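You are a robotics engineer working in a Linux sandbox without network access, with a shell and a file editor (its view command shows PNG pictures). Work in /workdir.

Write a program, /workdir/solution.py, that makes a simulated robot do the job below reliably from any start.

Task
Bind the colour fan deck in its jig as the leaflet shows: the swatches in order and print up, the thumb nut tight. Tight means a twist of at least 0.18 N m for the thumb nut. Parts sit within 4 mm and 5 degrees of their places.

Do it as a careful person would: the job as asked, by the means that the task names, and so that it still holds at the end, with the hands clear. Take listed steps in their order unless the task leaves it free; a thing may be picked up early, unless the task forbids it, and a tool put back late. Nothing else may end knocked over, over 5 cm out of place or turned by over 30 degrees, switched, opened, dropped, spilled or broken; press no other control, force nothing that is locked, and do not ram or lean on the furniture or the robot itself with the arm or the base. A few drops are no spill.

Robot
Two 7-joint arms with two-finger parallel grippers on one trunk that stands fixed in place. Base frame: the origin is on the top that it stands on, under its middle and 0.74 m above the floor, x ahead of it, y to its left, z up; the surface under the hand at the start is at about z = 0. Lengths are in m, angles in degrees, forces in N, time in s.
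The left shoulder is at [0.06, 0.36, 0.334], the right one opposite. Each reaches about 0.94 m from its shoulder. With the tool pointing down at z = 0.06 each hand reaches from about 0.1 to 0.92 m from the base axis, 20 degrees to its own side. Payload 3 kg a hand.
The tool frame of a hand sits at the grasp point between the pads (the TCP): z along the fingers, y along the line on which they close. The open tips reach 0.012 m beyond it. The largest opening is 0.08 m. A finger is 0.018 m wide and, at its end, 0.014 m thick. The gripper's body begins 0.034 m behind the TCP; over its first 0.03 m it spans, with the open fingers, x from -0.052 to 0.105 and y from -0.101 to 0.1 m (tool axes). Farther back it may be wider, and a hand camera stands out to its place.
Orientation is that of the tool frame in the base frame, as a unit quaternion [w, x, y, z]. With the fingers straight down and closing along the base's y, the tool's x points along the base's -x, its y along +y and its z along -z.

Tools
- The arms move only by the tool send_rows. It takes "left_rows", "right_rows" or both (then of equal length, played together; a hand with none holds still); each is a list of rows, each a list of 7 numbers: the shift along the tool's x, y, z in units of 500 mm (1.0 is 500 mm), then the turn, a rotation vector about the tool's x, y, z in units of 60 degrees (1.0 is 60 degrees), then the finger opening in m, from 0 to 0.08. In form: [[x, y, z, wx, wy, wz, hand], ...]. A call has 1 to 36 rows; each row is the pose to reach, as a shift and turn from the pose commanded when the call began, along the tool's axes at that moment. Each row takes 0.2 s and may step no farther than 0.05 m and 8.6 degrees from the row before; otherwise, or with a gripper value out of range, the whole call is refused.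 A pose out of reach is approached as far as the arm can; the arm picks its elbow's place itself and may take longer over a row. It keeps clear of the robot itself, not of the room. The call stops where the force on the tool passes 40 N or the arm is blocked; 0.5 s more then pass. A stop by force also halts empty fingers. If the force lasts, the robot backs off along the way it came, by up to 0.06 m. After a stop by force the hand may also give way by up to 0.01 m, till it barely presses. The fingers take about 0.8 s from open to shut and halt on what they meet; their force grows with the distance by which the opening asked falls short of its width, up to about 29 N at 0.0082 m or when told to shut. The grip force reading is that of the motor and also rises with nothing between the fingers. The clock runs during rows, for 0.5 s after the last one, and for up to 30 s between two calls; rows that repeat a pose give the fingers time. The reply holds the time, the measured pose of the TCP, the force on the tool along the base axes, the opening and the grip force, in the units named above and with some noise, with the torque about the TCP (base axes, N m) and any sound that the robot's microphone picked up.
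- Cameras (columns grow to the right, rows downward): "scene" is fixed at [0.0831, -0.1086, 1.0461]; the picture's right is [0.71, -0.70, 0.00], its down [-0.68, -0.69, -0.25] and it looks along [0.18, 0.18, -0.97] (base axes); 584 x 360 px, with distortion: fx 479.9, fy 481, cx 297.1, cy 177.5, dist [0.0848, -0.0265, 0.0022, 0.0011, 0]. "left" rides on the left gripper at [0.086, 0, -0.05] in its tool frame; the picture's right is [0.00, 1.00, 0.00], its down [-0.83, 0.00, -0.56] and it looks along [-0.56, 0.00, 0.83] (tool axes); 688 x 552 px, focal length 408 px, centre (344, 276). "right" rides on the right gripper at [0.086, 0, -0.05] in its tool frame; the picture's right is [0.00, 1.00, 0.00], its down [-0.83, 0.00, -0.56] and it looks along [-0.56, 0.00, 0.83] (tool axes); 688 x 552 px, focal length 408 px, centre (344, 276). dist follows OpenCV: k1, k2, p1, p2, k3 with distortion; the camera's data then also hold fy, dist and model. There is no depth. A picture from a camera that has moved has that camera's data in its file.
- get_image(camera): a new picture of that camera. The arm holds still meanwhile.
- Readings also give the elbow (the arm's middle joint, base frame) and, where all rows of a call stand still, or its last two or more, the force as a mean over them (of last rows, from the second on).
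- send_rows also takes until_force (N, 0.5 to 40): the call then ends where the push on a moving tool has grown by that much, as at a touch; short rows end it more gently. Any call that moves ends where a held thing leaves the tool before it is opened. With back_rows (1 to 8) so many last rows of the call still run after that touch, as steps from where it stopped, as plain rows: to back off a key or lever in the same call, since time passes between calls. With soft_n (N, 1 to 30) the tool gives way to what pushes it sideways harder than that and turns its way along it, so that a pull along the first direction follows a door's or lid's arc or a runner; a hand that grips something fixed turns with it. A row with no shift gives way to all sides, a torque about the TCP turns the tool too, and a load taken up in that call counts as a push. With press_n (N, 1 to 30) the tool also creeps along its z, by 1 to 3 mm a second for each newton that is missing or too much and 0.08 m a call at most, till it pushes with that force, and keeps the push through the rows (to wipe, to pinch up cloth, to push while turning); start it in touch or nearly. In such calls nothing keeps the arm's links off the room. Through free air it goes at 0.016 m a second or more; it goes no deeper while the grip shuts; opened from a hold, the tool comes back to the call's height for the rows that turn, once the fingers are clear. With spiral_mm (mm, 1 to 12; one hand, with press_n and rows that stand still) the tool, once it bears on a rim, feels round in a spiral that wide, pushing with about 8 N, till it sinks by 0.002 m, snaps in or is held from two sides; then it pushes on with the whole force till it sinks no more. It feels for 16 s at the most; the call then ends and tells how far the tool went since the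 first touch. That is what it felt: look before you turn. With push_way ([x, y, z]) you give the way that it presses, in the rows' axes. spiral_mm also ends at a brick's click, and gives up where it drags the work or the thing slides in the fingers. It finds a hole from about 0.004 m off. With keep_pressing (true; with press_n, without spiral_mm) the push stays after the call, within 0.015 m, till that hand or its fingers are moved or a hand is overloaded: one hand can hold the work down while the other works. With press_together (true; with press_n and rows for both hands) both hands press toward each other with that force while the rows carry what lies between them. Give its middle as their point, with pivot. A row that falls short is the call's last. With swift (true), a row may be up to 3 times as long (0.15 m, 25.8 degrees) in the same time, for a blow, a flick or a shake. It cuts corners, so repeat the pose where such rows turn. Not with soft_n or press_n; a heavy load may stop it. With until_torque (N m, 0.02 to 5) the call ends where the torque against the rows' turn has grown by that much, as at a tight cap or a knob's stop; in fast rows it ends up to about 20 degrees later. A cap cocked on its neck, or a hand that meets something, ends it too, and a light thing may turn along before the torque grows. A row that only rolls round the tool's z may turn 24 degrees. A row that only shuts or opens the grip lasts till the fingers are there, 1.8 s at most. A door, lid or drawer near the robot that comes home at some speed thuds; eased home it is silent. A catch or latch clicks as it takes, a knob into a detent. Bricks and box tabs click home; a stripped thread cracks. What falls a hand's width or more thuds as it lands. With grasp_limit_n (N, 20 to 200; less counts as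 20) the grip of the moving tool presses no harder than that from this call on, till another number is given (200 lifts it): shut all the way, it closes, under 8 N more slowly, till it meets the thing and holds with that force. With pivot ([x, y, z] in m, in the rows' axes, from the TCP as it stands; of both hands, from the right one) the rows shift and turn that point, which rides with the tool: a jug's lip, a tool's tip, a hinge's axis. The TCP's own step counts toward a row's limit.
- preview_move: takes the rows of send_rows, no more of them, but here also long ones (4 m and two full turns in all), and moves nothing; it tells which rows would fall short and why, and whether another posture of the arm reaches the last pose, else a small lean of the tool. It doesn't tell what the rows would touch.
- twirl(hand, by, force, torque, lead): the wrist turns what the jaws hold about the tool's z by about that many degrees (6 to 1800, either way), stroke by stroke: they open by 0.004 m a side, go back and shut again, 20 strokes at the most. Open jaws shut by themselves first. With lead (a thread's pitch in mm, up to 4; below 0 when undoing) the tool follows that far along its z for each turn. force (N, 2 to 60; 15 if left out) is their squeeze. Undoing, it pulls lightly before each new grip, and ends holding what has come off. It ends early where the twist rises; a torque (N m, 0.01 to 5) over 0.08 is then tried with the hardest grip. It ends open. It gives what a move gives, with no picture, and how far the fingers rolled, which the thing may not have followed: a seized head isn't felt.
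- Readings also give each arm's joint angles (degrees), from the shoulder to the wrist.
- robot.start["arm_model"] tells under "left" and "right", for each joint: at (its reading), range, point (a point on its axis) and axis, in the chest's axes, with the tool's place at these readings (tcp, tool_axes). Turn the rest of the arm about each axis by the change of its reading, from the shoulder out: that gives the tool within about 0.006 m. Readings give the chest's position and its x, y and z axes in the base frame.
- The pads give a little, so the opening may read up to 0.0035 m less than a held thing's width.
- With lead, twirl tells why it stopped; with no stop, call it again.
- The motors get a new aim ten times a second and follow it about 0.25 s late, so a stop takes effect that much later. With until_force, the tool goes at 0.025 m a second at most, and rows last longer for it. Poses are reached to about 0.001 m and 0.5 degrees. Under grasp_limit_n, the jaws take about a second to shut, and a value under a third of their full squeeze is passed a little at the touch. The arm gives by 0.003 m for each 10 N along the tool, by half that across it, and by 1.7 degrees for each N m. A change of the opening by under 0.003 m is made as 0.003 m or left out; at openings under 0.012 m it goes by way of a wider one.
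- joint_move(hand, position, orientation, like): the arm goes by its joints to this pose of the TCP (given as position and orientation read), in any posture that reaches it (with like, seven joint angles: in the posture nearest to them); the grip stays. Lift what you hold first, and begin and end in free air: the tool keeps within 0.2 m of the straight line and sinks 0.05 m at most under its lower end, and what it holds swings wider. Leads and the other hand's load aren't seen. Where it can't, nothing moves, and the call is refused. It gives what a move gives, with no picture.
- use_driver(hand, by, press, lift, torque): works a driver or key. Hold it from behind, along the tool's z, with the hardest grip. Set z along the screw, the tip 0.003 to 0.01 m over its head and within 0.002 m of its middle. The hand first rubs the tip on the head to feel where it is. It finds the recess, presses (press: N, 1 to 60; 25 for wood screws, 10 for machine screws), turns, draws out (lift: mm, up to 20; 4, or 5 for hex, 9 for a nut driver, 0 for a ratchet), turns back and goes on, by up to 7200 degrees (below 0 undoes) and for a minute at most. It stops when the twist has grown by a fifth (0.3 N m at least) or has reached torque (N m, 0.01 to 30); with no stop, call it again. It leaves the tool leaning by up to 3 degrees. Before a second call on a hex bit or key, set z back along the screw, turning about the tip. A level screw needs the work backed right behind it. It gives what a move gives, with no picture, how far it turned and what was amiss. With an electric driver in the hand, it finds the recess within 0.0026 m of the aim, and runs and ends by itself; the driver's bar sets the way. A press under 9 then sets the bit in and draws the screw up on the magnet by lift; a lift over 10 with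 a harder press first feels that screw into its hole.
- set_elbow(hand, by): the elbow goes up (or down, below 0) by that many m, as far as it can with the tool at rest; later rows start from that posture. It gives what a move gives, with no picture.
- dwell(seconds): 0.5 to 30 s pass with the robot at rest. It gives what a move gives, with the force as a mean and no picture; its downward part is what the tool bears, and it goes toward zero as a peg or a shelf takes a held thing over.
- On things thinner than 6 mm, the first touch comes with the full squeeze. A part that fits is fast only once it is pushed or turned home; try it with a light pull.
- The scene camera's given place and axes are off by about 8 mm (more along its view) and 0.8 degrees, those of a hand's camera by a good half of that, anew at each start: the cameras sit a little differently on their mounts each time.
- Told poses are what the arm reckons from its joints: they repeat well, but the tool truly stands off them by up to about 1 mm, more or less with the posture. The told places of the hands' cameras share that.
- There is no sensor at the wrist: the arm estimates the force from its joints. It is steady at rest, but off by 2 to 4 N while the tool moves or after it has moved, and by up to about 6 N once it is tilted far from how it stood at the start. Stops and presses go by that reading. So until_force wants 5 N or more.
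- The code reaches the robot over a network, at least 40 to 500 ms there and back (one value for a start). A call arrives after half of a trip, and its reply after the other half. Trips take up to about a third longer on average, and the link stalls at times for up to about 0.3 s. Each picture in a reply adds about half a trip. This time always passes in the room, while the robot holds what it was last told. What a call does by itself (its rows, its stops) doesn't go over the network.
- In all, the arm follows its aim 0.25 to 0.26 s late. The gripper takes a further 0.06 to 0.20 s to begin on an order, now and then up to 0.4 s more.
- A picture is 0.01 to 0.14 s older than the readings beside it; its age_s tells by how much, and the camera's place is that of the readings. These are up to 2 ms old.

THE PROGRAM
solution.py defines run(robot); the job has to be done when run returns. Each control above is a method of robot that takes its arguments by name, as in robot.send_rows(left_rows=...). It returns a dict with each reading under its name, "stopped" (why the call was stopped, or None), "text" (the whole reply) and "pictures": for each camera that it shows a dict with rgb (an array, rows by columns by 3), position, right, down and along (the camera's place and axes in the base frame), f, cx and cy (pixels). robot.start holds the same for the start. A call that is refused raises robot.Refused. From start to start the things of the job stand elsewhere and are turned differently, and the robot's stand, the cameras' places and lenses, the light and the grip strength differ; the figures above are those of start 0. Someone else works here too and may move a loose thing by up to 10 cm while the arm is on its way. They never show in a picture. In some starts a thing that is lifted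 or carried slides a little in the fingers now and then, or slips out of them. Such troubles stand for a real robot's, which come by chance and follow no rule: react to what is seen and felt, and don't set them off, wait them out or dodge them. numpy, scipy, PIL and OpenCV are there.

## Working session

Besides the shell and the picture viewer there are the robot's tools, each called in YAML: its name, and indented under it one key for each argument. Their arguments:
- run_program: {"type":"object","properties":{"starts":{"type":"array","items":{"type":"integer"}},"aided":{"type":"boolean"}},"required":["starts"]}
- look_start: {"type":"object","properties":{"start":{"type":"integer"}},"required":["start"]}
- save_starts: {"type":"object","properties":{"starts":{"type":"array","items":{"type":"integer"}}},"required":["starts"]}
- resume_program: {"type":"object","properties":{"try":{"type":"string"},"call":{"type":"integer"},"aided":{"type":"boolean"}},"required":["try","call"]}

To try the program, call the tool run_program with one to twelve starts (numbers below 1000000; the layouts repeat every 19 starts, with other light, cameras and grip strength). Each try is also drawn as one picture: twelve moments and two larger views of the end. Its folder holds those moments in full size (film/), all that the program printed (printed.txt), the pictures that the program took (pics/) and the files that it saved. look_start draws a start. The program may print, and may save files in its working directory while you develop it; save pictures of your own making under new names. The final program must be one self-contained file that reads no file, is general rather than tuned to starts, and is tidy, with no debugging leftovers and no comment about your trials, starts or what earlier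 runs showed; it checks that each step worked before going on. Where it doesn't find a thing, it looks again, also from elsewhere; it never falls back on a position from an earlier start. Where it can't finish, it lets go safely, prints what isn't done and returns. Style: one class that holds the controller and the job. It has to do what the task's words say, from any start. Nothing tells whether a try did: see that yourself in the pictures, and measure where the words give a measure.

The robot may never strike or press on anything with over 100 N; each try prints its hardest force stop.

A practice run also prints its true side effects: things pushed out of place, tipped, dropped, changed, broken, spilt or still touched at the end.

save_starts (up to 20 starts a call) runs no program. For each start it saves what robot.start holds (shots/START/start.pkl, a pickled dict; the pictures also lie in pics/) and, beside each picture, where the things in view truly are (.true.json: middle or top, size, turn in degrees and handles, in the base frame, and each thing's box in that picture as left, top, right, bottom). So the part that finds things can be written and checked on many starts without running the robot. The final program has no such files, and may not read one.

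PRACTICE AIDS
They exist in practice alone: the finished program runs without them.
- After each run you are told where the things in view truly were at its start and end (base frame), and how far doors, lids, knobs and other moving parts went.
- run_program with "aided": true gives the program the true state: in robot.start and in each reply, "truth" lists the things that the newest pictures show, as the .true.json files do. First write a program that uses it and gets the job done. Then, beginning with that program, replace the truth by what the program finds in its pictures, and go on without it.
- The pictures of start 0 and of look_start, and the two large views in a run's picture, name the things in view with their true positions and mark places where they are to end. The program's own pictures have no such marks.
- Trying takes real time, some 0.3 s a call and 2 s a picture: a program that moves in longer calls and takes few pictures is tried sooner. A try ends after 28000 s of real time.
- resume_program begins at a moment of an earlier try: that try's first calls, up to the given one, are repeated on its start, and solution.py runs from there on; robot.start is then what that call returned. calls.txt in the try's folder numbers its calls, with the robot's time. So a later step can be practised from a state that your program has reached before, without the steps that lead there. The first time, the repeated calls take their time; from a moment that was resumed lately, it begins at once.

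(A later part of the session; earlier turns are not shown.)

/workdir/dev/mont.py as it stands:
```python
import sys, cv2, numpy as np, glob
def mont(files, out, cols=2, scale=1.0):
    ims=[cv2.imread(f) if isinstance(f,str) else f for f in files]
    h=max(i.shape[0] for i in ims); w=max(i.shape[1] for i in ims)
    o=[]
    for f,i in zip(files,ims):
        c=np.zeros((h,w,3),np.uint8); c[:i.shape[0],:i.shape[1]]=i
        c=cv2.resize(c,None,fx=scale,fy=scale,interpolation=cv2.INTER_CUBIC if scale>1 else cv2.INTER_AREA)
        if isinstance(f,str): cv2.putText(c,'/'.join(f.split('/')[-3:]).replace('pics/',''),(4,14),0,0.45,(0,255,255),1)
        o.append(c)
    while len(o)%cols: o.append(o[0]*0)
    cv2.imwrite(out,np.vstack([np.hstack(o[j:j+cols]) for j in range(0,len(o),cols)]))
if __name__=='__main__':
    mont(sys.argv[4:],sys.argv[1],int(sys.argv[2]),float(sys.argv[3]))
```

```bash
cd /workdir/dev; sed -n 1010,1400p main.py
```

```text
                for view in views]
        face = patch((NEAR_END - MIDDLE, FAR_END - MIDDLE, -HALF_WIDTH, HALF_WIDTH), 0, 24, 8) * (0.96, 0.88, 0)
        spread = np.array([0.02, 0.02, 0.015, 12, 25, 60])
        trials = self.random.normal((*carry(start, (MIDDLE, 0, 0.008)), yaw_of(start), 0, 0), spread, (6000, 6))
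        for shrink in 0.5 * 0.72 ** np.arange(12):
            turns = Rotation.from_euler("ZYX", trials[:, 3:], degrees=True).as_matrix()
            points, score = trials[:, None, :3] + face @ turns.mT, 0
            for view, evidence in zip(views, maps):
                sight = trials[:, :3] - self.camera(view)[:3, 3]
                far = norm(sight, axis=1)
                area = (abs((turns[:, :, 2] * sight).sum(1)) / far + 0.1) / far ** 2
                score += area * self.sample(evidence, self.project(view, points)).mean(1)
            best = trials[np.argsort(-score)[:60]]
            trials = np.r_[best, self.random.normal(np.repeat(best, 25, 0), shrink * spread)]
        return frame(best[0, :3], *best[0, 3:]) @ frame((-MIDDLE, 0, THICKNESS[part.shape] / 2))

    def fit_on_post(self, part, views):
        """A ring's pose on the post, at or a little above its place, and the share of edges that agree."""
        seat = self.seat(part, views[0].hand)
        fits = [self.fit(part, raised(seat, mm / 1000), views, ON_POST, (8, 4, 3)) for mm in range(0, 11, 2)]
        return best_of((pose, share * (self.on_post(part, pose) and (pose - seat)[2, 3] > -0.002))
                       for pose, share in fits)

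    def measure_ring(self, part, guess, views):
        """A ring's pose from close pictures: lying near the guess, on the post, or on its rim; else None."""
        found = [item for view in views
                 for item in self.spot_rings(part, view, guess[2, 3], self.around(guess[:3, 3], 0.13))]
        if found:
            start = max(found, key=lambda item: item[1] - 5 * gap(item[0], guess)[0])[0]
            pose, share = self.fit(part, start, views, (10, 10, 6, 2, 2, 0.1), (8, 6, 4, 3))
            if share > 0.5:
                return pose
        pose, share = self.fit_on_post(part, views)
        if share > 0.45 and any(self.likeness(part, self.colours(view, pose, spokes(24) * 0.008)).sum() > 12
                                for view in views):
            return pose
        pose, score = self.spot_standing(part, views, self.around(guess[:3, 3], 0.07))
        return pose if score > 0.55 else None

    def measure_plate(self, part, guess, views):
        """A plate's pose from close pictures, or None where they do not show it near the guess."""
        start, score = self.spot(part, views[-1], self.around(guess[:3, 3], 0.22))
        if score < 0.05:
            return None
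        pose, share = self.fit(part, start, views, LOOSE, (16, 8, 4, 3))
        if share < 0.9:
            tilted = self.silhouette(part, start, views)
            pose, share = best_of([(pose, share), self.fit(part, tilted, views, LOOSE, (16, 8, 4, 3))])
        if share < 0.5:
            return None
        pose = pose if pose[2, 2] > 0 else overturned(pose)
        lying = self.resting(part, pose, self.terrain(part))
        if gap(pose, lying)[0] < 0.004 and gap(pose, lying)[1] < 12:
            # Shadows look like the dark cover, so what it lies on tells its tilt better.
            lying, agreeing = self.fit(part, lying, views, UNTILTED, (8, 4, 3))
            pose = lying if agreeing > share - (0.15 if part.shape == "cover" else 0.03) else pose
        upper, under = (self.right_way_round(part, side, views) for side in (pose, overturned(pose)))
        return upper if self.print_on_top(part, upper, views) else under

    def inspect(self, part, guess):
        """Looks closely from two sides at where the part is thought to be. Returns whether it is there."""
        point = carry(guess, (0 if part.shape in RINGS else MIDDLE, 0, 0))
        point[2] = min(point[2], 0.03)
        sides = [((yaw, 0.6 * yaw), leans) for leans in ((-5, -15), (15, -50)) for yaw in (-70, 70, 180, -180, 0)]
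        views = self.views_of(point, 0.23, sides, 2)
        pose = (self.measure_ring if part.shape in RINGS else self.measure_plate)(part, guess, views)
        if pose is not None:
            part.pose = pose
        for other in self.parts:
            if other.shape == "strip" and other is not part and not other.done and other.pose is not None:
                if norm(self.middle(other) - point) < 0.11:
                    seen, share = self.fit(other, other.pose, views, LOOSE, (30, 16, 8, 4, 3))
                    other.pose = seen if share > 0.65 else other.pose
        return pose is not None

    def search(self, part):
        """Finds a part anew: where it was, around there, then all over the table."""
        def guesses():
            if part.pose is not None:
                with suppress(OutOfReach):
                    views = self.views_of(self.middle(part) * (1, 1, 0), 0.38, [((0, -40, 40), (-34, -20))], 1)
                    yield from self.sightings(part, views)[:2]
                yield self.resting(part, part.pose, self.terrain(part))
            for shift in (0.03, -0.04):
                yield from self.sightings(part, self.survey(shift))[:3]

        for guess in guesses():
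            with suppress(OutOfReach):
                if self.inspect(part, guess):
                    return
        part.pose = None
        raise Setback(f"the {part.name} is nowhere to be seen")

    # -------------------------------------------------------------- choosing a grasp

    def seat(self, part, hand=None):
        """Where the part belongs, as that hand has seen the jig."""
        top = JIG_BED_TOP + sum(THICKNESS[shape] for _, shape, _ in PARTS[:self.rank(part) + 1])
        return self.jig_seen_by.get(hand, self.jig.pose) @ frame((*self.post, top))

    @staticmethod
    def rank(part):
        return [name for name, _, _ in PARTS].index(part.name)

    def on_post(self, part, pose=None):
        if part.shape == "cover" or not self.parts[0].done:
            return False
        x, y, z = (inv(self.jig.pose) @ (part.pose if pose is None else pose))[:3, 3]
        return norm((x, y) - self.post) < 0.005 and z - THICKNESS[part.shape] < POST_TOP - 0.001

    def in_place(self, part, hand=None, tilt=3.5):
        """Whether the part's measured pose is the one it should end in."""
        off = inv(self.seat(part, hand)) @ part.pose
        turned = 0 if part.shape in RINGS else abs(yaw_of(off))
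        return norm(off[:2, 3]) < 0.003 and abs(off[2, 3]) < 0.0038 and tilt_of(off) < tilt and turned < 3.5

    @staticmethod
    def over(pose, grasp):
        """The tool pose that holds a part at carrying height over the given pose."""
        return raised(pose @ grasp, CARRY_HEIGHT - pose[2, 3] + FAR_END * max(-pose[2, 0], 0))

    @staticmethod
    def grasp(along, yaw, lean, width, depth, cost=0.0, direct=False, face=np.eye(4), spare=0.008, skew=0):
        """A way to hold a part, the fingertips so deep below a face; with a direct one it can be fitted.

        With a skew the hand comes down rolled by that angle, and the jaws turn the part square as they shut.
        """
        tip = FINGERTIP * np.cos(np.radians(lean)) + 0.007 * abs(np.sin(np.radians(lean)))
        return SimpleNamespace(pose=face @ downward((along, 0, tip - depth), yaw, lean) @ frame(roll=skew), skew=skew,
                               width=width, depth=depth, opening=width + spare, cost=cost, direct=direct)

    def grasps(self, part):
        """The ways to take a part from its top side."""
        thickness = THICKNESS[part.shape]
        if part.shape in RINGS:
            return [self.grasp(along, 0, lean, 2 * RINGS[part.shape][1], thickness - 0.0015, abs(lean) / 8,
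                               lean > -30, frame(yaw=yaw))
                    for yaw in range(0, 360, 15) for lean, along in ((0, 0), (10, 0), (-18, 0), (-33, 0), (-45, 0.006))]
        by_edges = product((-0.004, 0.01, 0.027, 0.034, 0.042, 0.051, 0.06, 0.068, 0.085, 0.1), (0, 180),
                           (0, -10, -20, -35, 10, 20), (thickness + 0.003, thickness - 0.0006))
        grasps = [self.grasp(along, yaw, lean, 2 * HALF_WIDTH, depth,
                             abs(along - 0.042) / 0.02 + (abs(lean) / 12 if depth > thickness else 1.5 + abs(lean) / 5),
                             yaw == 0 and -30 < lean < 15 and 0.02 < along < 0.07)
                  for along, yaw, lean, depth in by_edges
                  if part.shape == "strip" or (along > 0.055 and (lean >= 0 if yaw else lean <= 0))]
        if part.shape == "cover":
            grasps += [self.post_grasp(yaw, lean) for yaw in range(0, 360, 30) for lean in (0, 20, -20, -40)]
        return grasps

    def post_grasp(self, yaw, lean):
        return self.grasp(0, yaw, lean, POST_WIDTH, 0.019, abs(lean) / 15 + 0.3 * abs(np.sin(np.radians(yaw))), True,
                          frame((0, 0, POST_LENGTH)), 0.022)

    def righting_grasps(self, part):
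        """The ways to take a plate that lies on its print or stands on edge, so that the other hand can take over."""
        grasps = [grasp for grasp in self.grasps(part) if grasp.width > POST_WIDTH]
        for grasp in grasps:
            grasp.pose, grasp.direct = overturned(np.eye(4)) @ grasp.pose, False
        thickness = THICKNESS[part.shape]
        by_faces = product((0.018, 0.077, 0.101) if part.shape == "cover" else (-0.006, 0.018, 0.077, 0.101),
                           (1, -1), ((1, 0), (1, 20), (1, 40), (-1, -35)), (0, 18, -18))
        for along, side, (camera_out, lean), skew in by_faces:
            edge = frame((0, side * HALF_WIDTH, -thickness / 2), roll=-90 * side)
            grasps.append(self.grasp(along, 90 + 90 * camera_out * np.sign(along - MIDDLE), lean, thickness, 0.018,
                                     2 + abs(lean) / 30 + abs(skew) / 15, False, edge, 0.022, skew))
        return grasps

    @staticmethod
    @cache
    def surface(shape, step):
        """Points all over those faces of a shape that may be uppermost."""
        def square(x, y, half):
            return x - half, x + half, y - half, y + half

        if shape == "board":
            faces = [(BOARD_BOX, BOARD_TOP)] + [(rib, RIB_TOP) for rib in BOARD_RIBS]
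        elif shape == "jig":
            faces = [(JIG_BOX, JIG_BASE_TOP), (JIG_BED, JIG_BED_TOP)]
            faces += [(square(x, y, 0.004), top) for x, y, top in JIG_PINS]
        else:
            box = square(0, 0, RINGS[shape][1]) if shape in RINGS else PLATE
            faces = [(box, 0), (box, -THICKNESS[shape])]
            if shape == "cover":
                faces += [(square(0, 0, POST_WIDTH / 2), z) for z in np.arange(POST_LENGTH, 0, -step)]
        points = np.concatenate([patch(box, z, *np.int32(np.diff(box)[::2] / step) + 2) for box, z in faces])
        return points[norm(points[:, :2], axis=1) < RINGS[shape][1]] if shape in RINGS else points

    def terrain(self, without=None):
        """A function that tells how high the things on the table stand at given places."""
        def cells(points):
            index = np.int32((points[..., :2] - WORKSPACE[::2] + CELL / 2) / GRAIN)
            return tuple(np.moveaxis(np.clip(index, 0, np.subtract(heights.shape, 1)), -1, 0))

        heights = np.kron(self.clutter, np.ones((round(CELL / GRAIN),) * 2))
        things = [(thing.shape, thing.pose) for thing in [self.jig] + self.parts
                  if thing is not without and thing.pose is not None]
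        for shape, pose in things + [("board", board) for board in self.boards]:
            points = carry(pose, self.surface(shape, GRAIN / 1.5))
            np.maximum.at(heights, cells(points), points[:, 2])
        return lambda points: heights[cells(points)]

    @staticmethod
    @cache
    def hand_shell(width, opening):
        """The undersides of the hand and its fingers, each with the overlap that counts as blocked."""
        def fingers(margin):
            one = np.r_[patch((-0.008 - margin, 0.008 + margin, width / 2 + 0.002, opening / 2 + 0.013 + margin),
                              FINGERTIP, 6, 6),
                        patch((-0.01 - margin, 0.01 + margin, width / 2, opening / 2 + 0.024 + margin), -0.012, 6, 8)]
            return np.r_[one, one * (1, -1, 1)]

        body = np.r_[patch((-0.02, 0.02, -0.104, 0.104), -0.031, 7, 32),
                     patch((-0.033, 0.033, -0.104, 0.104), -0.055, 11, 32),
                     patch((-0.055, -0.03, -0.028, 0.028), -0.042, 5, 9),
                     patch((0.072, 0.108, -0.021, 0.021), -0.033, 7, 8)]
        return (body, 0.005), (fingers(0), 0.0015), (fingers(0.003), 0.08)

    def crowding(self, heights, tool, grasp):
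        """A cost for how far the open hand in this pose reaches into the things around."""
        cost = 0.0
        for points, limit in self.hand_shell(grasp.width, grasp.opening):
            points = carry(tool, points)
            cost += BLOCKED * np.sqrt(max((heights(points) - points[:, 2]).max(), 0) / limit)
        return cost

    def resting(self, part, pose, heights):
        """The pose in which the part comes to rest when it is laid down level at that place."""
        level = frame((*pose[:2, 3], 0), yaw_of(pose))
        under = self.surface(part.shape, 0.004) * (1, 1, 0)
        along, across, z = linprog((BALANCE[part.shape], 0, 1), -under - (0, 0, 1), -heights(carry(level, under)),
                                   bounds=(-1, 1)).x
        pitch, roll = np.degrees(np.arctan((-along, across)))
        return level @ frame((0, 0, z), 0, pitch, roll) @ frame((0, 0, THICKNESS[part.shape]))

    def effort(self, hand, pose, grasps):
        """For each grasp, the cost of the arm's posture with the part in this pose."""
        return self.postures(hand, [pose @ grasp.pose for grasp in grasps],
                             [self.over(pose, grasp.pose) for grasp in grasps])[1]

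    def fitting_cost(self, hand, part, grasps, heights):
        """For each grasp, the cost of bringing the part to its place with it."""
        seat = self.seat(part)
        cost = self.effort(hand, seat, grasps)
        cost += [self.crowding(heights, raised(seat, 0.004) @ grasp.pose, grasp) if grasp.direct else np.inf
                 for grasp in grasps]
        return cost

    def choose_grasp(self, part):
        """The best hand and grasp, and whether it serves for fitting; None where the fingers have no room."""
        heights, grasps, options = self.terrain(part), self.grasps(part), []
        if part.shape not in RINGS:
            grasps += self.righting_grasps(part)
        grasps = [grasp for grasp in grasps if tilt_of(part.pose @ grasp.pose) > 125]
        for grasp in grasps:
            grasp.crowding = self.crowding(heights, part.pose @ grasp.pose, grasp)
        grasps = [grasp for grasp in grasps if grasp.crowding < BLOCKED]
        for hand in HANDS if grasps else ():
            cost = self.effort(hand, part.pose, grasps) + [grasp.cost + grasp.crowding for grasp in grasps]
            cost += sum(alike(tool, [part.pose @ grasp.pose for grasp in grasps])
                        for used, tool in part.tried if used == hand)
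            if part.shape in RINGS:
                onward = np.where([grasp.direct for grasp in grasps], self.awkwardness(hand, part), np.inf)
            else:
                onward = self.fitting_cost(hand, part, grasps, heights)
            cost += np.minimum(onward, REGRASP) + 0.3 * (self.tool(hand)[2, 3] > PARKED_ABOVE)
            pick = cost.argmin()
            options.append(((hand, grasps[pick], onward[pick] < REGRASP), -cost[pick] - REGRASP * self.cramped[hand]))
        return best_of([(None, -1e6)] + options)[0]

    def awkwardness(self, hand, part):
        """What it costs this arm to hold a ring over the post, however it is turned."""
        upright = [grasp for grasp in self.grasps(part) if tilt_of(grasp.pose) > 179]
        return self.effort(hand, self.seat(part), upright[::3]).min()

    def free_places(self, part):
        """Poses, with costs, in which the held part can be laid down: on a board, or else where it was."""
        heights = self.terrain(part)
        places = [] if self.on_post(part, part.taken_from) else [(part.taken_from, 35)]
        plain = sorted((grasp for grasp in self.grasps(part) if grasp.direct), key=lambda grasp: grasp.cost)[:24:2]
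        onward = {hand: self.fitting_cost(hand, part, plain, heights) for hand in HANDS}
        for board, slot in product(self.boards, BOARD_SLOTS):
            if part.shape in RINGS:
                turns = [frame((0, 0, BOARD_TOP + THICKNESS[part.shape]), yaw - yaw_of(part.grasp.pose))
                         for yaw in (0, 90, 180, 270)]
            else:
                turns = [frame(yaw=yaw) @ frame((-MIDDLE, 0, SWATCH_TOP)) for yaw in (0, 180)]
            for place in board @ frame(slot) @ turns:
                under = carry(place, self.surface(part.shape, 0.004))
                if heights(under).max() < under[:, 2].min() + 0.001:
                    cost = min((self.effort(hand, place, plain) + onward[hand]).min() for hand in HANDS)
                    places.append((place, min(cost, 20)))
        crowding = [self.crowding(heights, place @ part.grasp.pose, part.grasp) for place, _ in places]
        return [(place, cost + more) for (place, cost), more in zip(places, crowding) if more < 3 * BLOCKED]

    def choose_shift(self, part):
        """The shift along the table that brings the part to where the fingers have room."""
        heights = self.terrain(part)
        body = self.surface(part.shape, 0.004)
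        body = carry(part.pose, body + 0.1 * (body.mean(0) - body) * (0.3, 1, 0))
        body = body[heights(body) < body[:, 2] + 0.002]
        plain = [grasp for grasp in self.grasps(part) if tilt_of(grasp.pose) > 179]
        feet = [arm["point"][0, :2] for arm in self.arm.values()]
        options = []
        for way in carry(frame(yaw=yaw_of(part.pose)), spokes(24)):
            path = body + np.arange(1, 31)[:, None, None] * 0.005 * way
            snags = np.maximum.accumulate((heights(path) > path[..., 2] + 0.002).sum(1))
            for steps in (4, 7, 10, 16, 22, 30):
                if snags[steps - 1] and steps > 4:
                    break
                shift = steps * 0.005 * way
                place = self.resting(part, frame(shift) @ part.pose, heights)
                cost = min(grasp.cost / 3 + self.crowding(heights, place @ grasp.pose, grasp) for grasp in plain)
                cost += 4 * np.sqrt(snags[steps - 1]) + steps / 10 + tilt_of(place) / 10 + self.random.uniform(0, 0.5)
                cost += 60 * max(0.24 - norm((self.middle(part) + shift)[:2] - feet, axis=1).min(), 0)
                # A part that stands on edge is to fall on its back.
                options.append((shift, -cost - 6 * (abs(part.pose[2, 2]) < 0.45) * (part.pose[:3, 2] @ way)))
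        return best_of(options)[0]

    # ---------------------------------------------------------------------- handling

    def drag(self, part):
        """Slides or tips a part that cannot be gripped toward a freer place, under the shut fingertips."""
        shift, heights = self.choose_shift(part), self.terrain(part)
        shift *= 0.05 / max(norm(shift), 0.05)
        body, shut = carry(part.pose, self.surface(part.shape, 0.002)), self.grasp(0, 0, 0, 0, 0, spare=0)
        tools, penalties = [], []
        for offset, yaw, lean in product((0,) if part.shape in RINGS else (0, -0.025, 0.025, 0.05),
                                         range(0, 360, 30), (0, 15, -30, -45, -55)):
            tool = downward(carry(part.pose, (BALANCE[part.shape] + offset, 0, -THICKNESS[part.shape] / 2)),
                            yaw_of(part.pose) + yaw, lean)
            x, y, z = carry(inv(tool), body).T
            tools.append(tool @ frame((0, 0, z[within(x, y, (-0.008, 0.008, -0.013, 0.013))].min() - FINGERTIP)))
            penalties.append(abs(offset) / 0.012 + abs(lean) / 15 + 200 * (tools[-1] - tool)[2, 3] + max(
                self.crowding(heights, frame(share * shift) @ tools[-1], shut) for share in (0, 0.3, 0.6, 1)))
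        for hand in self.by_handiness(self.middle(part)):
            with suppress(OutOfReach):
                tool = tools[self.go_above(hand, tools, [raised(tool, 0.13 - tool[2, 3]) for tool in tools], penalties)]
                break
        else:
            raise OutOfReach(f"no arm gets at the {part.name}")
        self.set_fingers(hand, 0.0)
        if self.move(hand, raised(tool, 0.008), 0.005, until_force=8):
            self.move(hand, raised(tool, -0.004), 0.002, until_force=5)
            self.move(hand, frame(shift) @ self.aim[hand], 0.002, press_n=6, push_way=(-tool[2, :3]).tolist(),
                      until_force=18)
        self.aim[hand] = self.tool(hand)
        self.move(hand, raised(self.aim[hand], 0.02), 0.005)
        self.rise(hand)

    def come_down(self, hand, part, grasp, clearance=0.0):
        """Lowers the open fingers round the part, to that far short of the grasp."""
        goal = part.pose @ grasp.pose @ frame((0, 0, -clearance))
        if not clearance:
            self.settle(hand, goal @ frame((0, 0, -grasp.depth - 0.007)))
        if not self.move(hand, goal, 0.005, until_force=8):
            if gap(goal, self.tool(hand))[0] > min(grasp.depth / 2, 0.004):
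                raise Setback(f"something is in the way beside the {part.name}")
            self.move(hand, raised(self.aim[hand], 0.0005))

    def watch(self, part, views, expected):
        """Updates the part's pose from the pictures taken on the way down to it."""
        spread = {"strip": (5, 5, 3, 1.5, 1.5, 3), "cover": (3, 3, 0.2, 0.1, 0.1, 2)}.get(
            part.shape, (5, 5, 2, 0.5, 0.5, 0.01))
        pose, share = self.fit(part, part.pose, views[-1:], spread, (20, 10, 5, 3))
        if len(views) > 1:
            together, agreeing = self.fit(part, part.pose, views, spread, (10, 5, 3))
            pose = together if agreeing > 0.8 * share else pose
        if share < 0.45 or gap(pose, expected)[0] > 0.008 or gap(pose, expected)[1] > 8:
            raise Setback(f"the {part.name} is no longer where it was")
        if len(views) == 1 and part.shape == "strip" and not self.print_on_top(part, pose, views):
            raise Setback(f"the {part.name} lies the other way up")
        part.pose = pose

    def grip(self, hand, part, grasp):
        """Comes down on the part, watching it unless it is seen edge on, and shuts the fingers on it."""
        self.opening[hand] = grasp.opening
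        self.move(hand, self.aim[hand], rest=2)
        views, part.taken_from = [], part.pose
        for clearance in (grasp.depth + 0.012, 0.0, None):
            if not self.by_faces(grasp):
                views.append(self.look(hand))
                self.watch(part, views, part.taken_from)
            if clearance is not None:
                self.come_down(hand, part, grasp, clearance)
        if gap(part.pose @ grasp.pose, self.tool(hand))[0] > 0.005:
            raise Setback(f"the {part.name} has shifted under the hand")
        self.shut_on(hand, part, grasp)

    @staticmethod
    def by_faces(grasp):
        return grasp.width == THICKNESS["strip"]
```

```bash
cd /workdir/dev; sed -n 1400,1740p main.py; cat hooks.py x_log.py replay.py
```

```text
        return grasp.width == THICKNESS["strip"]

    def shut_on(self, hand, part, grasp):
        in_hand = frame(roll=grasp.skew) @ inv(self.tool(hand)) @ part.pose
        self.set_fingers(hand, 0.0)
        if not self.holds(hand, grasp):
            self.set_fingers(hand, grasp.opening)
            raise Setback(f"the fingers have missed the {part.name}")
        self.held[hand], part.in_hand, part.grasp = part, in_hand, grasp

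    def lift(self, hand):
        """Lifts the held part to carrying height; one that hangs on the post is levelled first."""
        part = self.held[hand]
        if self.on_post(part):
            level = frame(part.pose[:3, 3], yaw_of(part.pose), 0, 180 * (part.pose[2, 2] < 0))
            self.move(hand, level @ inv(part.in_hand), 0.003)
        self.move(hand, raised(self.aim[hand], 0.02), 0.005, rest=0)
        self.move(hand, self.over(part.pose, inv(part.in_hand)), 0.02, rest=0)

    def hand_over(self, giver):
        """Passes a plate to the other hand, which takes it from the print side."""
        part, taker = self.held[giver], self.other(giver)
        # Hands that meet at right angles need more room than those that face each other.
        apart, lean = (0.07, 10) if self.by_faces(part.grasp) else (0.019, 0)
        along = next(at for at in (0.068, 0.027, 0.1, -0.005) if abs(at - inv(part.in_hand)[0, 3]) > apart)
        grasp = self.grasp(along, 180 * (along > MIDDLE), lean, 2 * HALF_WIDTH, 0.008, spare=0.02)
        if part.shape == "cover" and along < MIDDLE:
            grasp = self.post_grasp(0, lean)
        places = [frame((x, y, 0.32), 0, pitch, -90 if taker == "left" else 90) @ frame((-MIDDLE, 0, 0))
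                  for x, y, pitch in product((0.4, 0.48), (0, -0.1, 0.1), range(0, 360, 45))]
        offers, takes = [place @ inv(part.in_hand) for place in places], [place @ grasp.pose for place in places]
        back = frame((0, 0, -0.12))
        giving, cost = self.postures(giver, offers, offers)
        taking, more = self.postures(taker, takes, [take @ back for take in takes])
        room = np.array([self.clearances(taker, angles[None], beside)[0, 0] for angles, beside in zip(taking, giving)])
        pick = np.argmin(cost + more + 100 * np.maximum(SWING_ROOM - room, 0))
        self.park(taker, giving[pick])
        self.travel(giver, giving[pick])
        self.travel(taker, taking[pick])
        self.settle(giver, offers[pick])
        self.remeasure_in_hand(giver, self.look(giver))
        self.opening[taker] = grasp.opening
        for distance in (0.07, 0.03):
            self.settle(taker, part.pose @ grasp.pose @ frame((0, 0, -distance)))
            self.remeasure_in_hand(giver, self.look(taker))
        try:
            self.move(taker, part.pose @ grasp.pose, 0.004, until_force=9)
            self.shut_on(taker, part, grasp)
            self.let_go(giver)
        finally:
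            idle = taker if self.held[taker] is None else giver
            self.move(idle, self.aim[idle] @ back, 0.01)
        return taker

    def remeasure_in_hand(self, hand, view):
        """Updates how the held part sits between the fingers. Returns whether the picture shows that."""
        part, tool = self.held[hand], view.tool if view.hand == hand else self.tool(hand)
        if self.by_faces(part.grasp) and view.hand == hand:
            return False
        if part.shape in RINGS:
            spread = (2, 1, 0.5, 1, 2, 0.01)
        else:
            spread = (4, 0.5, 4, 0.2, 6, 0.2) if self.by_faces(part.grasp) else (2, 1, 1.5, 1, 4, 3)
        results = []
        for pitch, reach in [(0, 12)] + [(pitch, 50) for pitch in (0, 12, -12, 24, -24, 40, -40)]:
            guess = tool @ frame(pitch=pitch) @ part.in_hand
            pose, share = self.fit(part, guess, [view], spread, np.geomspace(reach, 3, 4).round(), tool)
            results.append((pose, share - abs(pitch) / 200))
            if share > 0.85:
                break
        pose, share = best_of(results)
        if share > 0.4:
            part.pose, part.in_hand = pose, inv(tool) @ pose
        return share > 0.4

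    @staticmethod
    def pivoted(part):
        """Whether the part has tilted between the fingers by more than the wrist can make up for."""
        return tilt_of(part.grasp.pose @ part.in_hand) > 13

    def remeasure_jig(self, views):
        """Updates where this hand finds the jig: each arm reckons its own place a little differently."""
        hand = views[0].hand
        guess = self.jig_seen_by.get(hand, self.jig.pose)
        pose, share = best_of(self.fit(self.jig, frame((*guess[:2, 3], 0), yaw_of(guess)), views, FIXED, reaches)
                              for reaches in ((6, 3), (16, 8, 4, 3)))
        if share > 0.55:
            self.jig.pose = self.jig_seen_by[hand] = pose
        return share > 0.55

    def bring_over(self, hand, places, penalties):
        """Carries the held part over the easiest of these places, and returns that one."""
        grasp = inv(self.held[hand].in_hand)
        pick = self.go_above(hand, [place @ grasp for place in places], [self.over(place, grasp) for place in places],
                             penalties)
        self.move(hand, self.aim[hand])
        return places[pick]

    def bring_to_jig(self, hand):
        """Carries the held part over its place; a ring is turned so that the camera sees the jig's label."""
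        part, heights = self.held[hand], self.terrain(self.held[hand])
        places = [self.seat(part, hand) @ frame(yaw=yaw) for yaw in range(0, 360, 20 if part.shape in RINGS else 360)]
        tools = [place @ inv(part.in_hand) for place in places]
        self.bring_over(hand, places, [tool[0, 0] + self.crowding(heights, tool, part.grasp) for tool in tools])

    def put_aside(self, hand):
        """Lays the held part down on a free place, or else right below."""
        part = self.held[hand]
        places = self.free_places(part)
        try:
            if not places:
                raise OutOfReach("there is no free place")
            place = self.bring_over(hand, *zip(*places))
            self.remeasure_in_hand(hand, self.look(hand))
            # A part that has tilted far in the fingers is levelled by what it is laid on.
            tool = place @ (part.grasp.pose if self.pivoted(part) else inv(part.in_hand))
        except OutOfReach:
            tool = raised(self.aim[hand], FINGERTIP - self.aim[hand][2, 3])
        if self.move(hand, raised(tool, 0.004), 0.004, until_force=12):
            self.move(hand, raised(tool, -0.001), 0.001, until_force=6)
        self.let_go(hand)
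        self.rise(hand)

    def line_up(self, hand, height, aside):
        """Holds the part with its underside at that height over its place; returns the tool's seated pose."""
        part, view = self.held[hand], self.look(hand)
        if not self.remeasure_in_hand(hand, view) or self.pivoted(part):
            raise Setback(f"the {part.name} sits askew in the fingers")
        self.remeasure_jig([view])
        seat = self.seat(part, hand)
        if part.shape in RINGS:
            seat = frame(seat[:3, 3], yaw_of(part.pose))
        seated = frame(carry(frame(yaw=yaw_of(view.tool)), aside)) @ seat @ inv(part.in_hand)
        self.settle(hand, raised(seated, height + THICKNESS[part.shape] - seat[2, 3]))
        return seated

    def lower(self, hand):
        """Takes the held part down over the post and between the pins, as far as it goes unturned."""
        part = self.held[hand]
        stack = self.seat(part)[2, 3] - THICKNESS[part.shape]
        height = (JIG_PINS[-1][2] if part.shape == "cover" else POST_TOP) + 0.003
        self.line_up(hand, height + 0.003, np.zeros(3))
        for aside in PROBES:
            seated = self.line_up(hand, height, np.r_[aside, 0] / 1000)
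            start = self.aim[hand]
            # The fingertips stop just short of the stack, the nut where the thread begins.
            tips = carry(seated, [(x, 0, FINGERTIP) for x in (-0.007, 0.007)])[:, 2].min()
            end = raised(seated, POST_TOP - THREAD_LEAD_IN - stack if part.shape == "nut"
                         else max(stack + 0.0008 - tips, 0.0))
            entered = self.move(hand, raised(start, max(-0.009, end[2, 3] - start[2, 3])), 0.001, 0,
                                until_force=10 if part.shape in RINGS else 6)
            if entered:
                self.move(hand, end, 0.003, until_force=9)
            self.remeasure_in_hand(hand, self.look(hand))
            short = part.pose[2, 3] - self.seat(part)[2, 3] - (end - seated)[2, 3]
            if short < 0.0025 and tilt_of(part.pose) < 6:
                return
            if entered and self.on_post(part):
                height = part.pose[2, 3] - THICKNESS[part.shape] + 0.003
            self.move(hand, raised(seated, height + 0.003 - stack), 0.003, rest=2)
        raise Setback(f"the {part.name} does not go down to its place")

    def twirl(self, hand, degrees, torque, squeeze):
        """Turns the nut on and leaves the fingers open. Returns whether its twist rose to that torque."""
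        self.held[hand] = None
        self.reading = self.robot.twirl(hand=hand, by=degrees, force=squeeze, torque=torque, lead=THREAD_PITCH)
        self.aim[hand], self.opening[hand] = self.tool(hand), self.reading[hand + "_opening"]
        ending = self.reading["stopped"] or ""
        if self.opening[hand] < 2 * RINGS["nut"][1] + 0.006:
            self.let_go(hand)
        if "no room" in ending:
            self.cramped[hand] += 1
            raise Setback(f"the {hand} arm has no room to turn the thumb nut")
        return "rose to the torque" in ending

    def centre_on(self, hand, nut):
        """Sets the open hand upright around the nut on the post. Returns how many mm the nut has yet to go."""
        seat = self.seat(nut, hand)
        nut.pose, share = self.fit_on_post(nut, [self.look(hand)])
        if share < 0.4:
            nut.pose = raised(seat, np.clip((self.tool(hand) - seat)[2, 3] - 0.002, 0, 0.008))
        self.settle(hand, downward(nut.pose[:3, 3], yaw_of(self.aim[hand]) + 180))
        return 1000 * (nut.pose - seat)[2, 3]

    def tighten(self, hand):
        """Runs the nut down the thread until it bears on the collar and withstands the proof twist."""
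        nut = self.held[hand]
        self.move(hand, raised(self.aim[hand], -0.002), 0.001, until_force=6)
        left = 1000 * (nut.pose - self.seat(nut))[2, 3]
        if tilt_of(self.aim[hand]) < 178:
            self.let_go(hand)
            left = self.centre_on(hand, nut)
        for _ in range(10):
            self.twirl(hand, int(np.clip(360 * left / THREAD_PITCH, 240, 1080)), SNUG_TWIST, 20)
            left = self.centre_on(hand, nut)
            if left < 2 and self.twirl(hand, 30, PROOF_TWIST, 60):
                self.twirl(hand, 60, LAST_TWIST, 60)
                return
        raise Setback("the thumb nut does not get tight")

    def confirm(self, hand, part):
        """Draws the hand back and looks whether the part lies in its place."""
        self.move(hand, raised(self.aim[hand], 0.135 - self.aim[hand][2, 3]), 0.02, rest=2)
        views = [self.look(hand)]
        if part.shape == "cover":
            views.append(self.look_at(hand, self.jig.pose[:3, 3], 0.21, (0, -20, 20), (-15,)))
        part.pose, part.done = self.seat(part, hand), True
        self.remeasure_jig(views)
        spread = ON_POST if part.shape in RINGS else (1.5, 1.5, 0.3, 0.5, 0.3, 3)
        part.pose, share = self.fit(part, self.seat(part, hand), views, spread, (8, 4, 3))
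        part.done = share > 0.4 and self.in_place(part, hand)
        if not part.done:
            raise Setback(f"the {part.name} does not lie in its place")

    # ---------------------------------------------------------------------- the job

    def prepare(self):
        """Finds the jig and the parts, and calibrates the cameras."""
        views = []
        for shift in (0.0, 0.04, -0.04):
            views += self.survey(shift)
            self.note_places(views)
            if self.jig.pose is not None:
                break
        else:
            raise Setback("the jig is nowhere to be seen")
        for hand in HANDS:
            self.calibrate(hand)
        self.note_places(views)
        self.find_boards()
        self.map_clutter(views)
        for part in self.parts:
            if part.shape in RINGS:
                part.pose = next(iter(self.sightings(part, views)), None)
        self.map_clutter(views)
        for yaws in ((0, -20, 20), (-70, -45), (70, 45)):
            with suppress(OutOfReach):
                if self.remeasure_jig(self.views_of(self.jig.pose[:3, 3], 0.22, [(yaws, (-15, -25))], 1)):
                    return

    def take(self, part):
        """Grips the part. Returns the hand and whether the grasp serves for fitting, or None twice."""
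        for _ in range(8):
            choice = self.choose_grasp(part)
            if choice is None:
                break
            hand, grasp, direct = choice
            part.tried.append((hand, part.pose @ grasp.pose))
            with suppress(OutOfReach):
                self.go_above(hand, [part.pose @ grasp.pose], [self.over(part.pose, grasp.pose)])
                part.misses += 1
                self.grip(hand, part, grasp)
                part.tried, part.misses = [], 0
                return hand, direct
        return None, None

    def fetch(self, part):
        """Takes the part and fits it, or else brings it to where it can be taken better."""
        hand, direct = self.take(part) if part.misses < 2 or self.on_post(part) else (None, None)
        if hand is None:
            part.tried, part.misses = [], 0
            return self.drag(part)
        if part.shape != "nut" or not self.on_post(part):
            self.lift(hand)
            if not direct:
                return self.put_aside(self.hand_over(hand) if tilt_of(part.grasp.pose) < 120 else hand)
            self.bring_to_jig(hand)
            self.lower(hand)
        if part.shape == "nut":
            self.tighten(hand)
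        else:
            self.let_go(hand)
        return self.confirm(hand, part)

    def mend_stack(self, part):
        """Refits the part below this one if it has been knocked out of its place. Returns whether it had."""
        below = self.parts[self.rank(part) - 1]
        if part.shape == "cover" or self.on_post(part):
            return False
        if not self.inspect(below, self.seat(below)) or self.in_place(below, tilt=8):
            below.pose = self.seat(below)
            return False
        below.done = False
        self.mend_stack(below)
        self.install(below)
        return True

    def install(self, part):
        """Brings one part to its place, finding it anew after each setback."""
        lost = part.pose is None
        for attempt in range(20):
            try:
                needs_close_look = attempt or part.shape != "strip"
                if lost or (needs_close_look and not self.inspect(part, part.pose)):
                    self.search(part)
                part.done, lost = part.shape != "nut" and self.in_place(part), False
                if not part.done and not (attempt and self.mend_stack(part)):
                    self.fetch(part)
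            except Setback as setback:
                if part.pose is None:
                    raise
                print(f"Trying again: {setback}.")
                self.free_hands()
                lost = True
            if part.done:
                return
        raise Setback(f"the {part.name} could not be fitted")

    def free_hands(self):
        """Lays down what the hands hold and lifts them; a nut stays on the post, whose thread may have taken."""
        for hand, part in self.held.items():
            if part is not None and not (part.shape == "nut" and self.on_post(part)):
                with suppress(Setback):
                    self.put_aside(hand)
            if self.opening[hand] == 0:
                self.let_go(hand)
            self.rise(hand)

    def run(self):
        try:
            self.prepare()
            for part in self.parts:
                if not part.done:
                    self.install(part)
                if part.shape == "cover":
                    self.post = (self.post + (inv(self.jig.pose) @ part.pose)[:2, 3]) / 2
            print("The fan deck is bound.")
        except (Setback, self.robot.Refused) as trouble:
            print(f"Stopped: {trouble}. Not done:", ", ".join(part.name for part in self.parts if not part.done))
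        self.free_hands()
        for hand in HANDS:
            with suppress(Setback):
                self.park(hand)


def run(robot):
    FanDeckBinder(robot).run()


# ======================= development hooks (never in the final file) =======================
import pickle as _pk, time as _time, traceback as _tb, base64 as _b64, zlib as _zl
np.set_printoptions(suppress=True, linewidth=200)
_T = {}


def _log(*a):
    with open("log.txt", "a") as f:
        f.write(" ".join(map(str, a)) + "\n")


def _p(pose):
    e = Rotation.from_matrix(pose[:3, :3]).as_euler("ZYX", degrees=True)
    return "[%.1f %.1f %.1f | %.1f %.1f %.1f]" % (*(pose[:3, 3] * 1000), *e)


class _Proxy:
    def __init__(s, robot):
        s.r, s.n, s.start, s.Refused, s.clock = robot, 0, robot.start, robot.Refused, 0

    def __getattr__(s, name):
        def call(**kw):
            s.n += 1
            try:
                out = getattr(s.r, name)(**kw)
            except s.Refused as e:
                s.n -= 1
                _log("   #%d %s REFUSED %s %s" % (s.n, name, e, {k: np.round(v, 3).tolist() for k, v in kw.items() if k in ("position", "like")}))
                raise
            for t in out.get("truth") or []:
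                _T[t["name"]] = t
            s.clock = out.get("clock", s.clock)
            hand = kw.get("hand") or ("left" if "left_rows" in kw else "right")
            if name == "preview_move":
                if "fall short" in out["text"]:
                    _log("   #%d preview %s" % (s.n, out["text"][:300]))
            elif name != "get_image":
                extra = {k: v for k, v in kw.items() if not k.endswith("rows") and k not in ("hand", "position", "orientation", "like")}
                _log("   #%d %.0fs %s %s %s at %s F %s op %.4f g %.0f %s %s" % (
                    s.n, s.clock, name[:5], hand[0], extra or "", (np.array(out[hand + "_position"]) * 1000).round(1), out[hand + "_force"],
                    out[hand + "_opening"], out[hand + "_grip_force"], ("STOP " + out["stopped"][:110]) if out["stopped"] else "",
                    [l for l in out["text"].split("\n") if "sound" in l or "heard" in l] or ""))
                if name == "joint_move":
                    d = np.array(out[hand + "_joint angles"]) - kw["like"]
                    if abs(d).max() > 6:
                        _log("      POSTURE differs", d.round(), np.round(kw["like"]))
                if name == "twirl" or "spiral_mm" in kw or "press_n" in kw or "until_torque" in kw:
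                    _log("      TEXT", " / ".join(l for l in out["text"].split("\n") if not l.startswith(("left_", "right_", "chest", "clock")))[:700], out[hand + "_wrist_torque"])
            return out
        return call


def _wrap(name, after=None, before=None):
    old = getattr(FanDeckBinder, name)

    def new(self, *a, **k):
        if before:
            before(self, *a, **k)
        try:
            out = old(self, *a, **k)
        except Setback as e:
            if not getattr(e, "logged", 0):
                e.logged = 1
                _log("SETBACK in", name, e)
            raise
        if after:
            after(self, out, *a, **k)
        return out
    setattr(FanDeckBinder, name, new)


def _state(self):
    st = {k: v for k, v in self.__dict__.items() if k != "robot"}
    return _zl.compress(_pk.dumps(st), 1)


_light = _state


def _looked(self, view, hand):
    view.n = self.robot.n
    cv2.imwrite("v%04d.png" % view.n, np.uint8(np.clip(view.rgb / self.gain[hand], 0, 255).round())[..., ::-1])
    _pk.dump(({k: (np.packbits(v > 0) if k == "clear" else v) for k, v in view.__dict__.items() if k != "rgb"}, _light(self), dict(_T)), open("v%04d.pkl" % view.n, "wb"))
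    _log("   #%d look %s" % (view.n, hand))


def _fitted(self, out, thing, guess, views, spread, *a):
    pose, share = out
    true = ""
    if thing.name in _T:
        t = _T[thing.name]
        mid = carry(pose, (MIDDLE if thing.shape in ("strip", "cover") else 0, 0, -THICKNESS[thing.shape] / 2))
        true = "vs truth %s" % ((mid - t["centre"]) * 1000).round(1)
    _log("  fit %s v%s %s share %.2f moved %.1f mm %.1f deg %s" % (thing.name, [v.n for v in views], _p(pose), share, gap(pose, guess)[0] * 1000, gap(pose, guess)[1], true))


def _mark(self, part):
    _log("== install", part.name, "call", self.robot.n, "clock", self.robot.clock, "real %.0f cpu %.0f" % (_time.time() - _T0, _time.process_time()))
    open("state%04d.bin" % self.robot.n, "wb").write(_state(self))


def _step(name):
    def before(self, *a, **k):
        _log(" -", name, *[getattr(x, "name", x) for x in a if isinstance(x, str) or hasattr(x, "name")], "call", self.robot.n)
        if name in ("screw_on",):
            open("state%04d.bin" % self.robot.n, "wb").write(_state(self))
    return before


_wrap("look", _looked)
_wrap("fit", _fitted)
_wrap("install", None, _mark)
_wrap("choose_grasp", lambda s, o, *a: _log("  grasp", o and (o[0], _p(o[1].pose), "crowd %.1f" % o[1].crowding, "direct" if o[2] else "REGRASP")))
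_wrap("choose_shift", lambda s, o, p: _log("  shift", (o * 1000).round(), "of", _p(p.pose)))
_wrap("inspect", lambda s, o, p, g: _log("  INSPECTED", p.name, o and _p(p.pose), "view", s.robot.n))
_wrap("calibrate", lambda s, o, h: _log("  calibrated", h, _p(s.mount_error[h])))
_wrap("remeasure_in_hand", lambda s, o, h, *a: _log("  in hand", _p(s.held[h].in_hand)))
for _n in _STEPS:
    if hasattr(FanDeckBinder, _n):
        _wrap(_n, None, _step(_n))


def run(robot):
    global _T0
    _T0 = _time.time()
    proxy = _Proxy(robot)
    try:
        if _RESUME:
            b = FanDeckBinder.__new__(FanDeckBinder)
            b.__dict__.update(_pk.loads(_zl.decompress(_b64.b64decode(_RESUME))))
            b.robot = proxy
            for p in b.parts:
                if not hasattr(p, "misses"):
                    p.taken_from, p.tried, p.misses = None, [], 0
            if not hasattr(b, 'barred'):
                b.barred, b.cramped = {h: [] for h in HANDS}, dict.fromkeys(HANDS, 0)
            proxy.n = _CALL
            _resumed(b)
        else:
            FanDeckBinder(proxy).run()
    except BaseException:
        _log(_tb.format_exc())
        print("CRASH", _tb.format_exc()[-300:])
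    _log("END calls", proxy.n, "clock", proxy.clock, "real %.0f cpu %.0f" % (_time.time() - _T0, _time.process_time()))
_print = print
def print(*a):
    _print(*a); _log(*a)
import sys, zlib, pickle, glob; sys.path.insert(0,'/workdir/dev')
import numpy as np, cv2
import main; from main import *
from mont import mont
FanDeckBinder.barred={h:[] for h in HANDS}; FanDeckBinder.cramped=dict.fromkeys(HANDS,0)
np.set_printoptions(suppress=True, linewidth=200, precision=3)
def P(pose):
    e = Rotation.from_matrix(pose[:3, :3]).as_euler("ZYX", degrees=True)
    return "[%.1f %.1f %.1f | %.1f %.1f %.1f]" % (*(pose[:3, 3] * 1000), *e)
def get(run, n):
    d,st,T=pickle.load(open(f'/workdir/runs/{run}/v{n:04d}.pkl','rb'))
    b=FanDeckBinder.__new__(FanDeckBinder); b.__dict__.update(pickle.loads(zlib.decompress(st))); b.T=T
    for p in b.parts:
        if not hasattr(p,'misses'): p.taken_from, p.tried, p.misses = None, [], 0
    v=SimpleNamespace(**d); v.rgb=np.float32(cv2.imread(f'/workdir/runs/{run}/v{n:04d}.png')[...,::-1])*b.gain[v.hand]
    v.clear=np.float32(np.unpackbits(v.clear)[:v.rgb.shape[0]*v.rgb.shape[1]].reshape(v.rgb.shape[:2]))
    return b,v
def views(run, *ns): return [get(run,n)[1] for n in ns]
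def numbers(run): return sorted(int(f[-8:-4]) for f in glob.glob(f'/workdir/runs/{run}/v????.pkl'))
def state(run,n):
    b=FanDeckBinder.__new__(FanDeckBinder); b.__dict__.update(pickle.loads(zlib.decompress(open(f'/workdir/runs/{run}/state{n:04d}.bin','rb').read()))); return b
def draw(b,v,items,scale=2,reach=3,crop=None):
    im=cv2.resize(np.uint8(np.clip(v.rgb,0,255))[...,::-1],None,fx=scale,fy=scale,interpolation=cv2.INTER_CUBIC).copy(); allp=[]
    for thing,pose in items:
        pts=b.outline(thing.shape,(inv(pose)@b.camera(v))[:3,3])[0]
        px=(b.project(v,carry(pose,pts))+.5)*scale-.5; allp.append(px)
        for p in px: cv2.circle(im,tuple(np.int32(p*8)),8,(0,255,0),-1,cv2.LINE_AA,3)
        e=b.find_edges(thing,pose,v,b.visible(thing,pose,v),reach)
        if e is not None:
            for p in (e.pixels+.5)*scale-.5: cv2.circle(im,tuple(np.int32(p*8)),8,(0,0,255),-1,cv2.LINE_AA,3)
    if crop:
        c=np.concatenate(allp).mean(0).astype(int); im=cv2.copyMakeBorder(im,crop,crop,crop,crop,0)[c[1]:c[1]+2*crop,c[0]:c[0]+2*crop]
    return im
```

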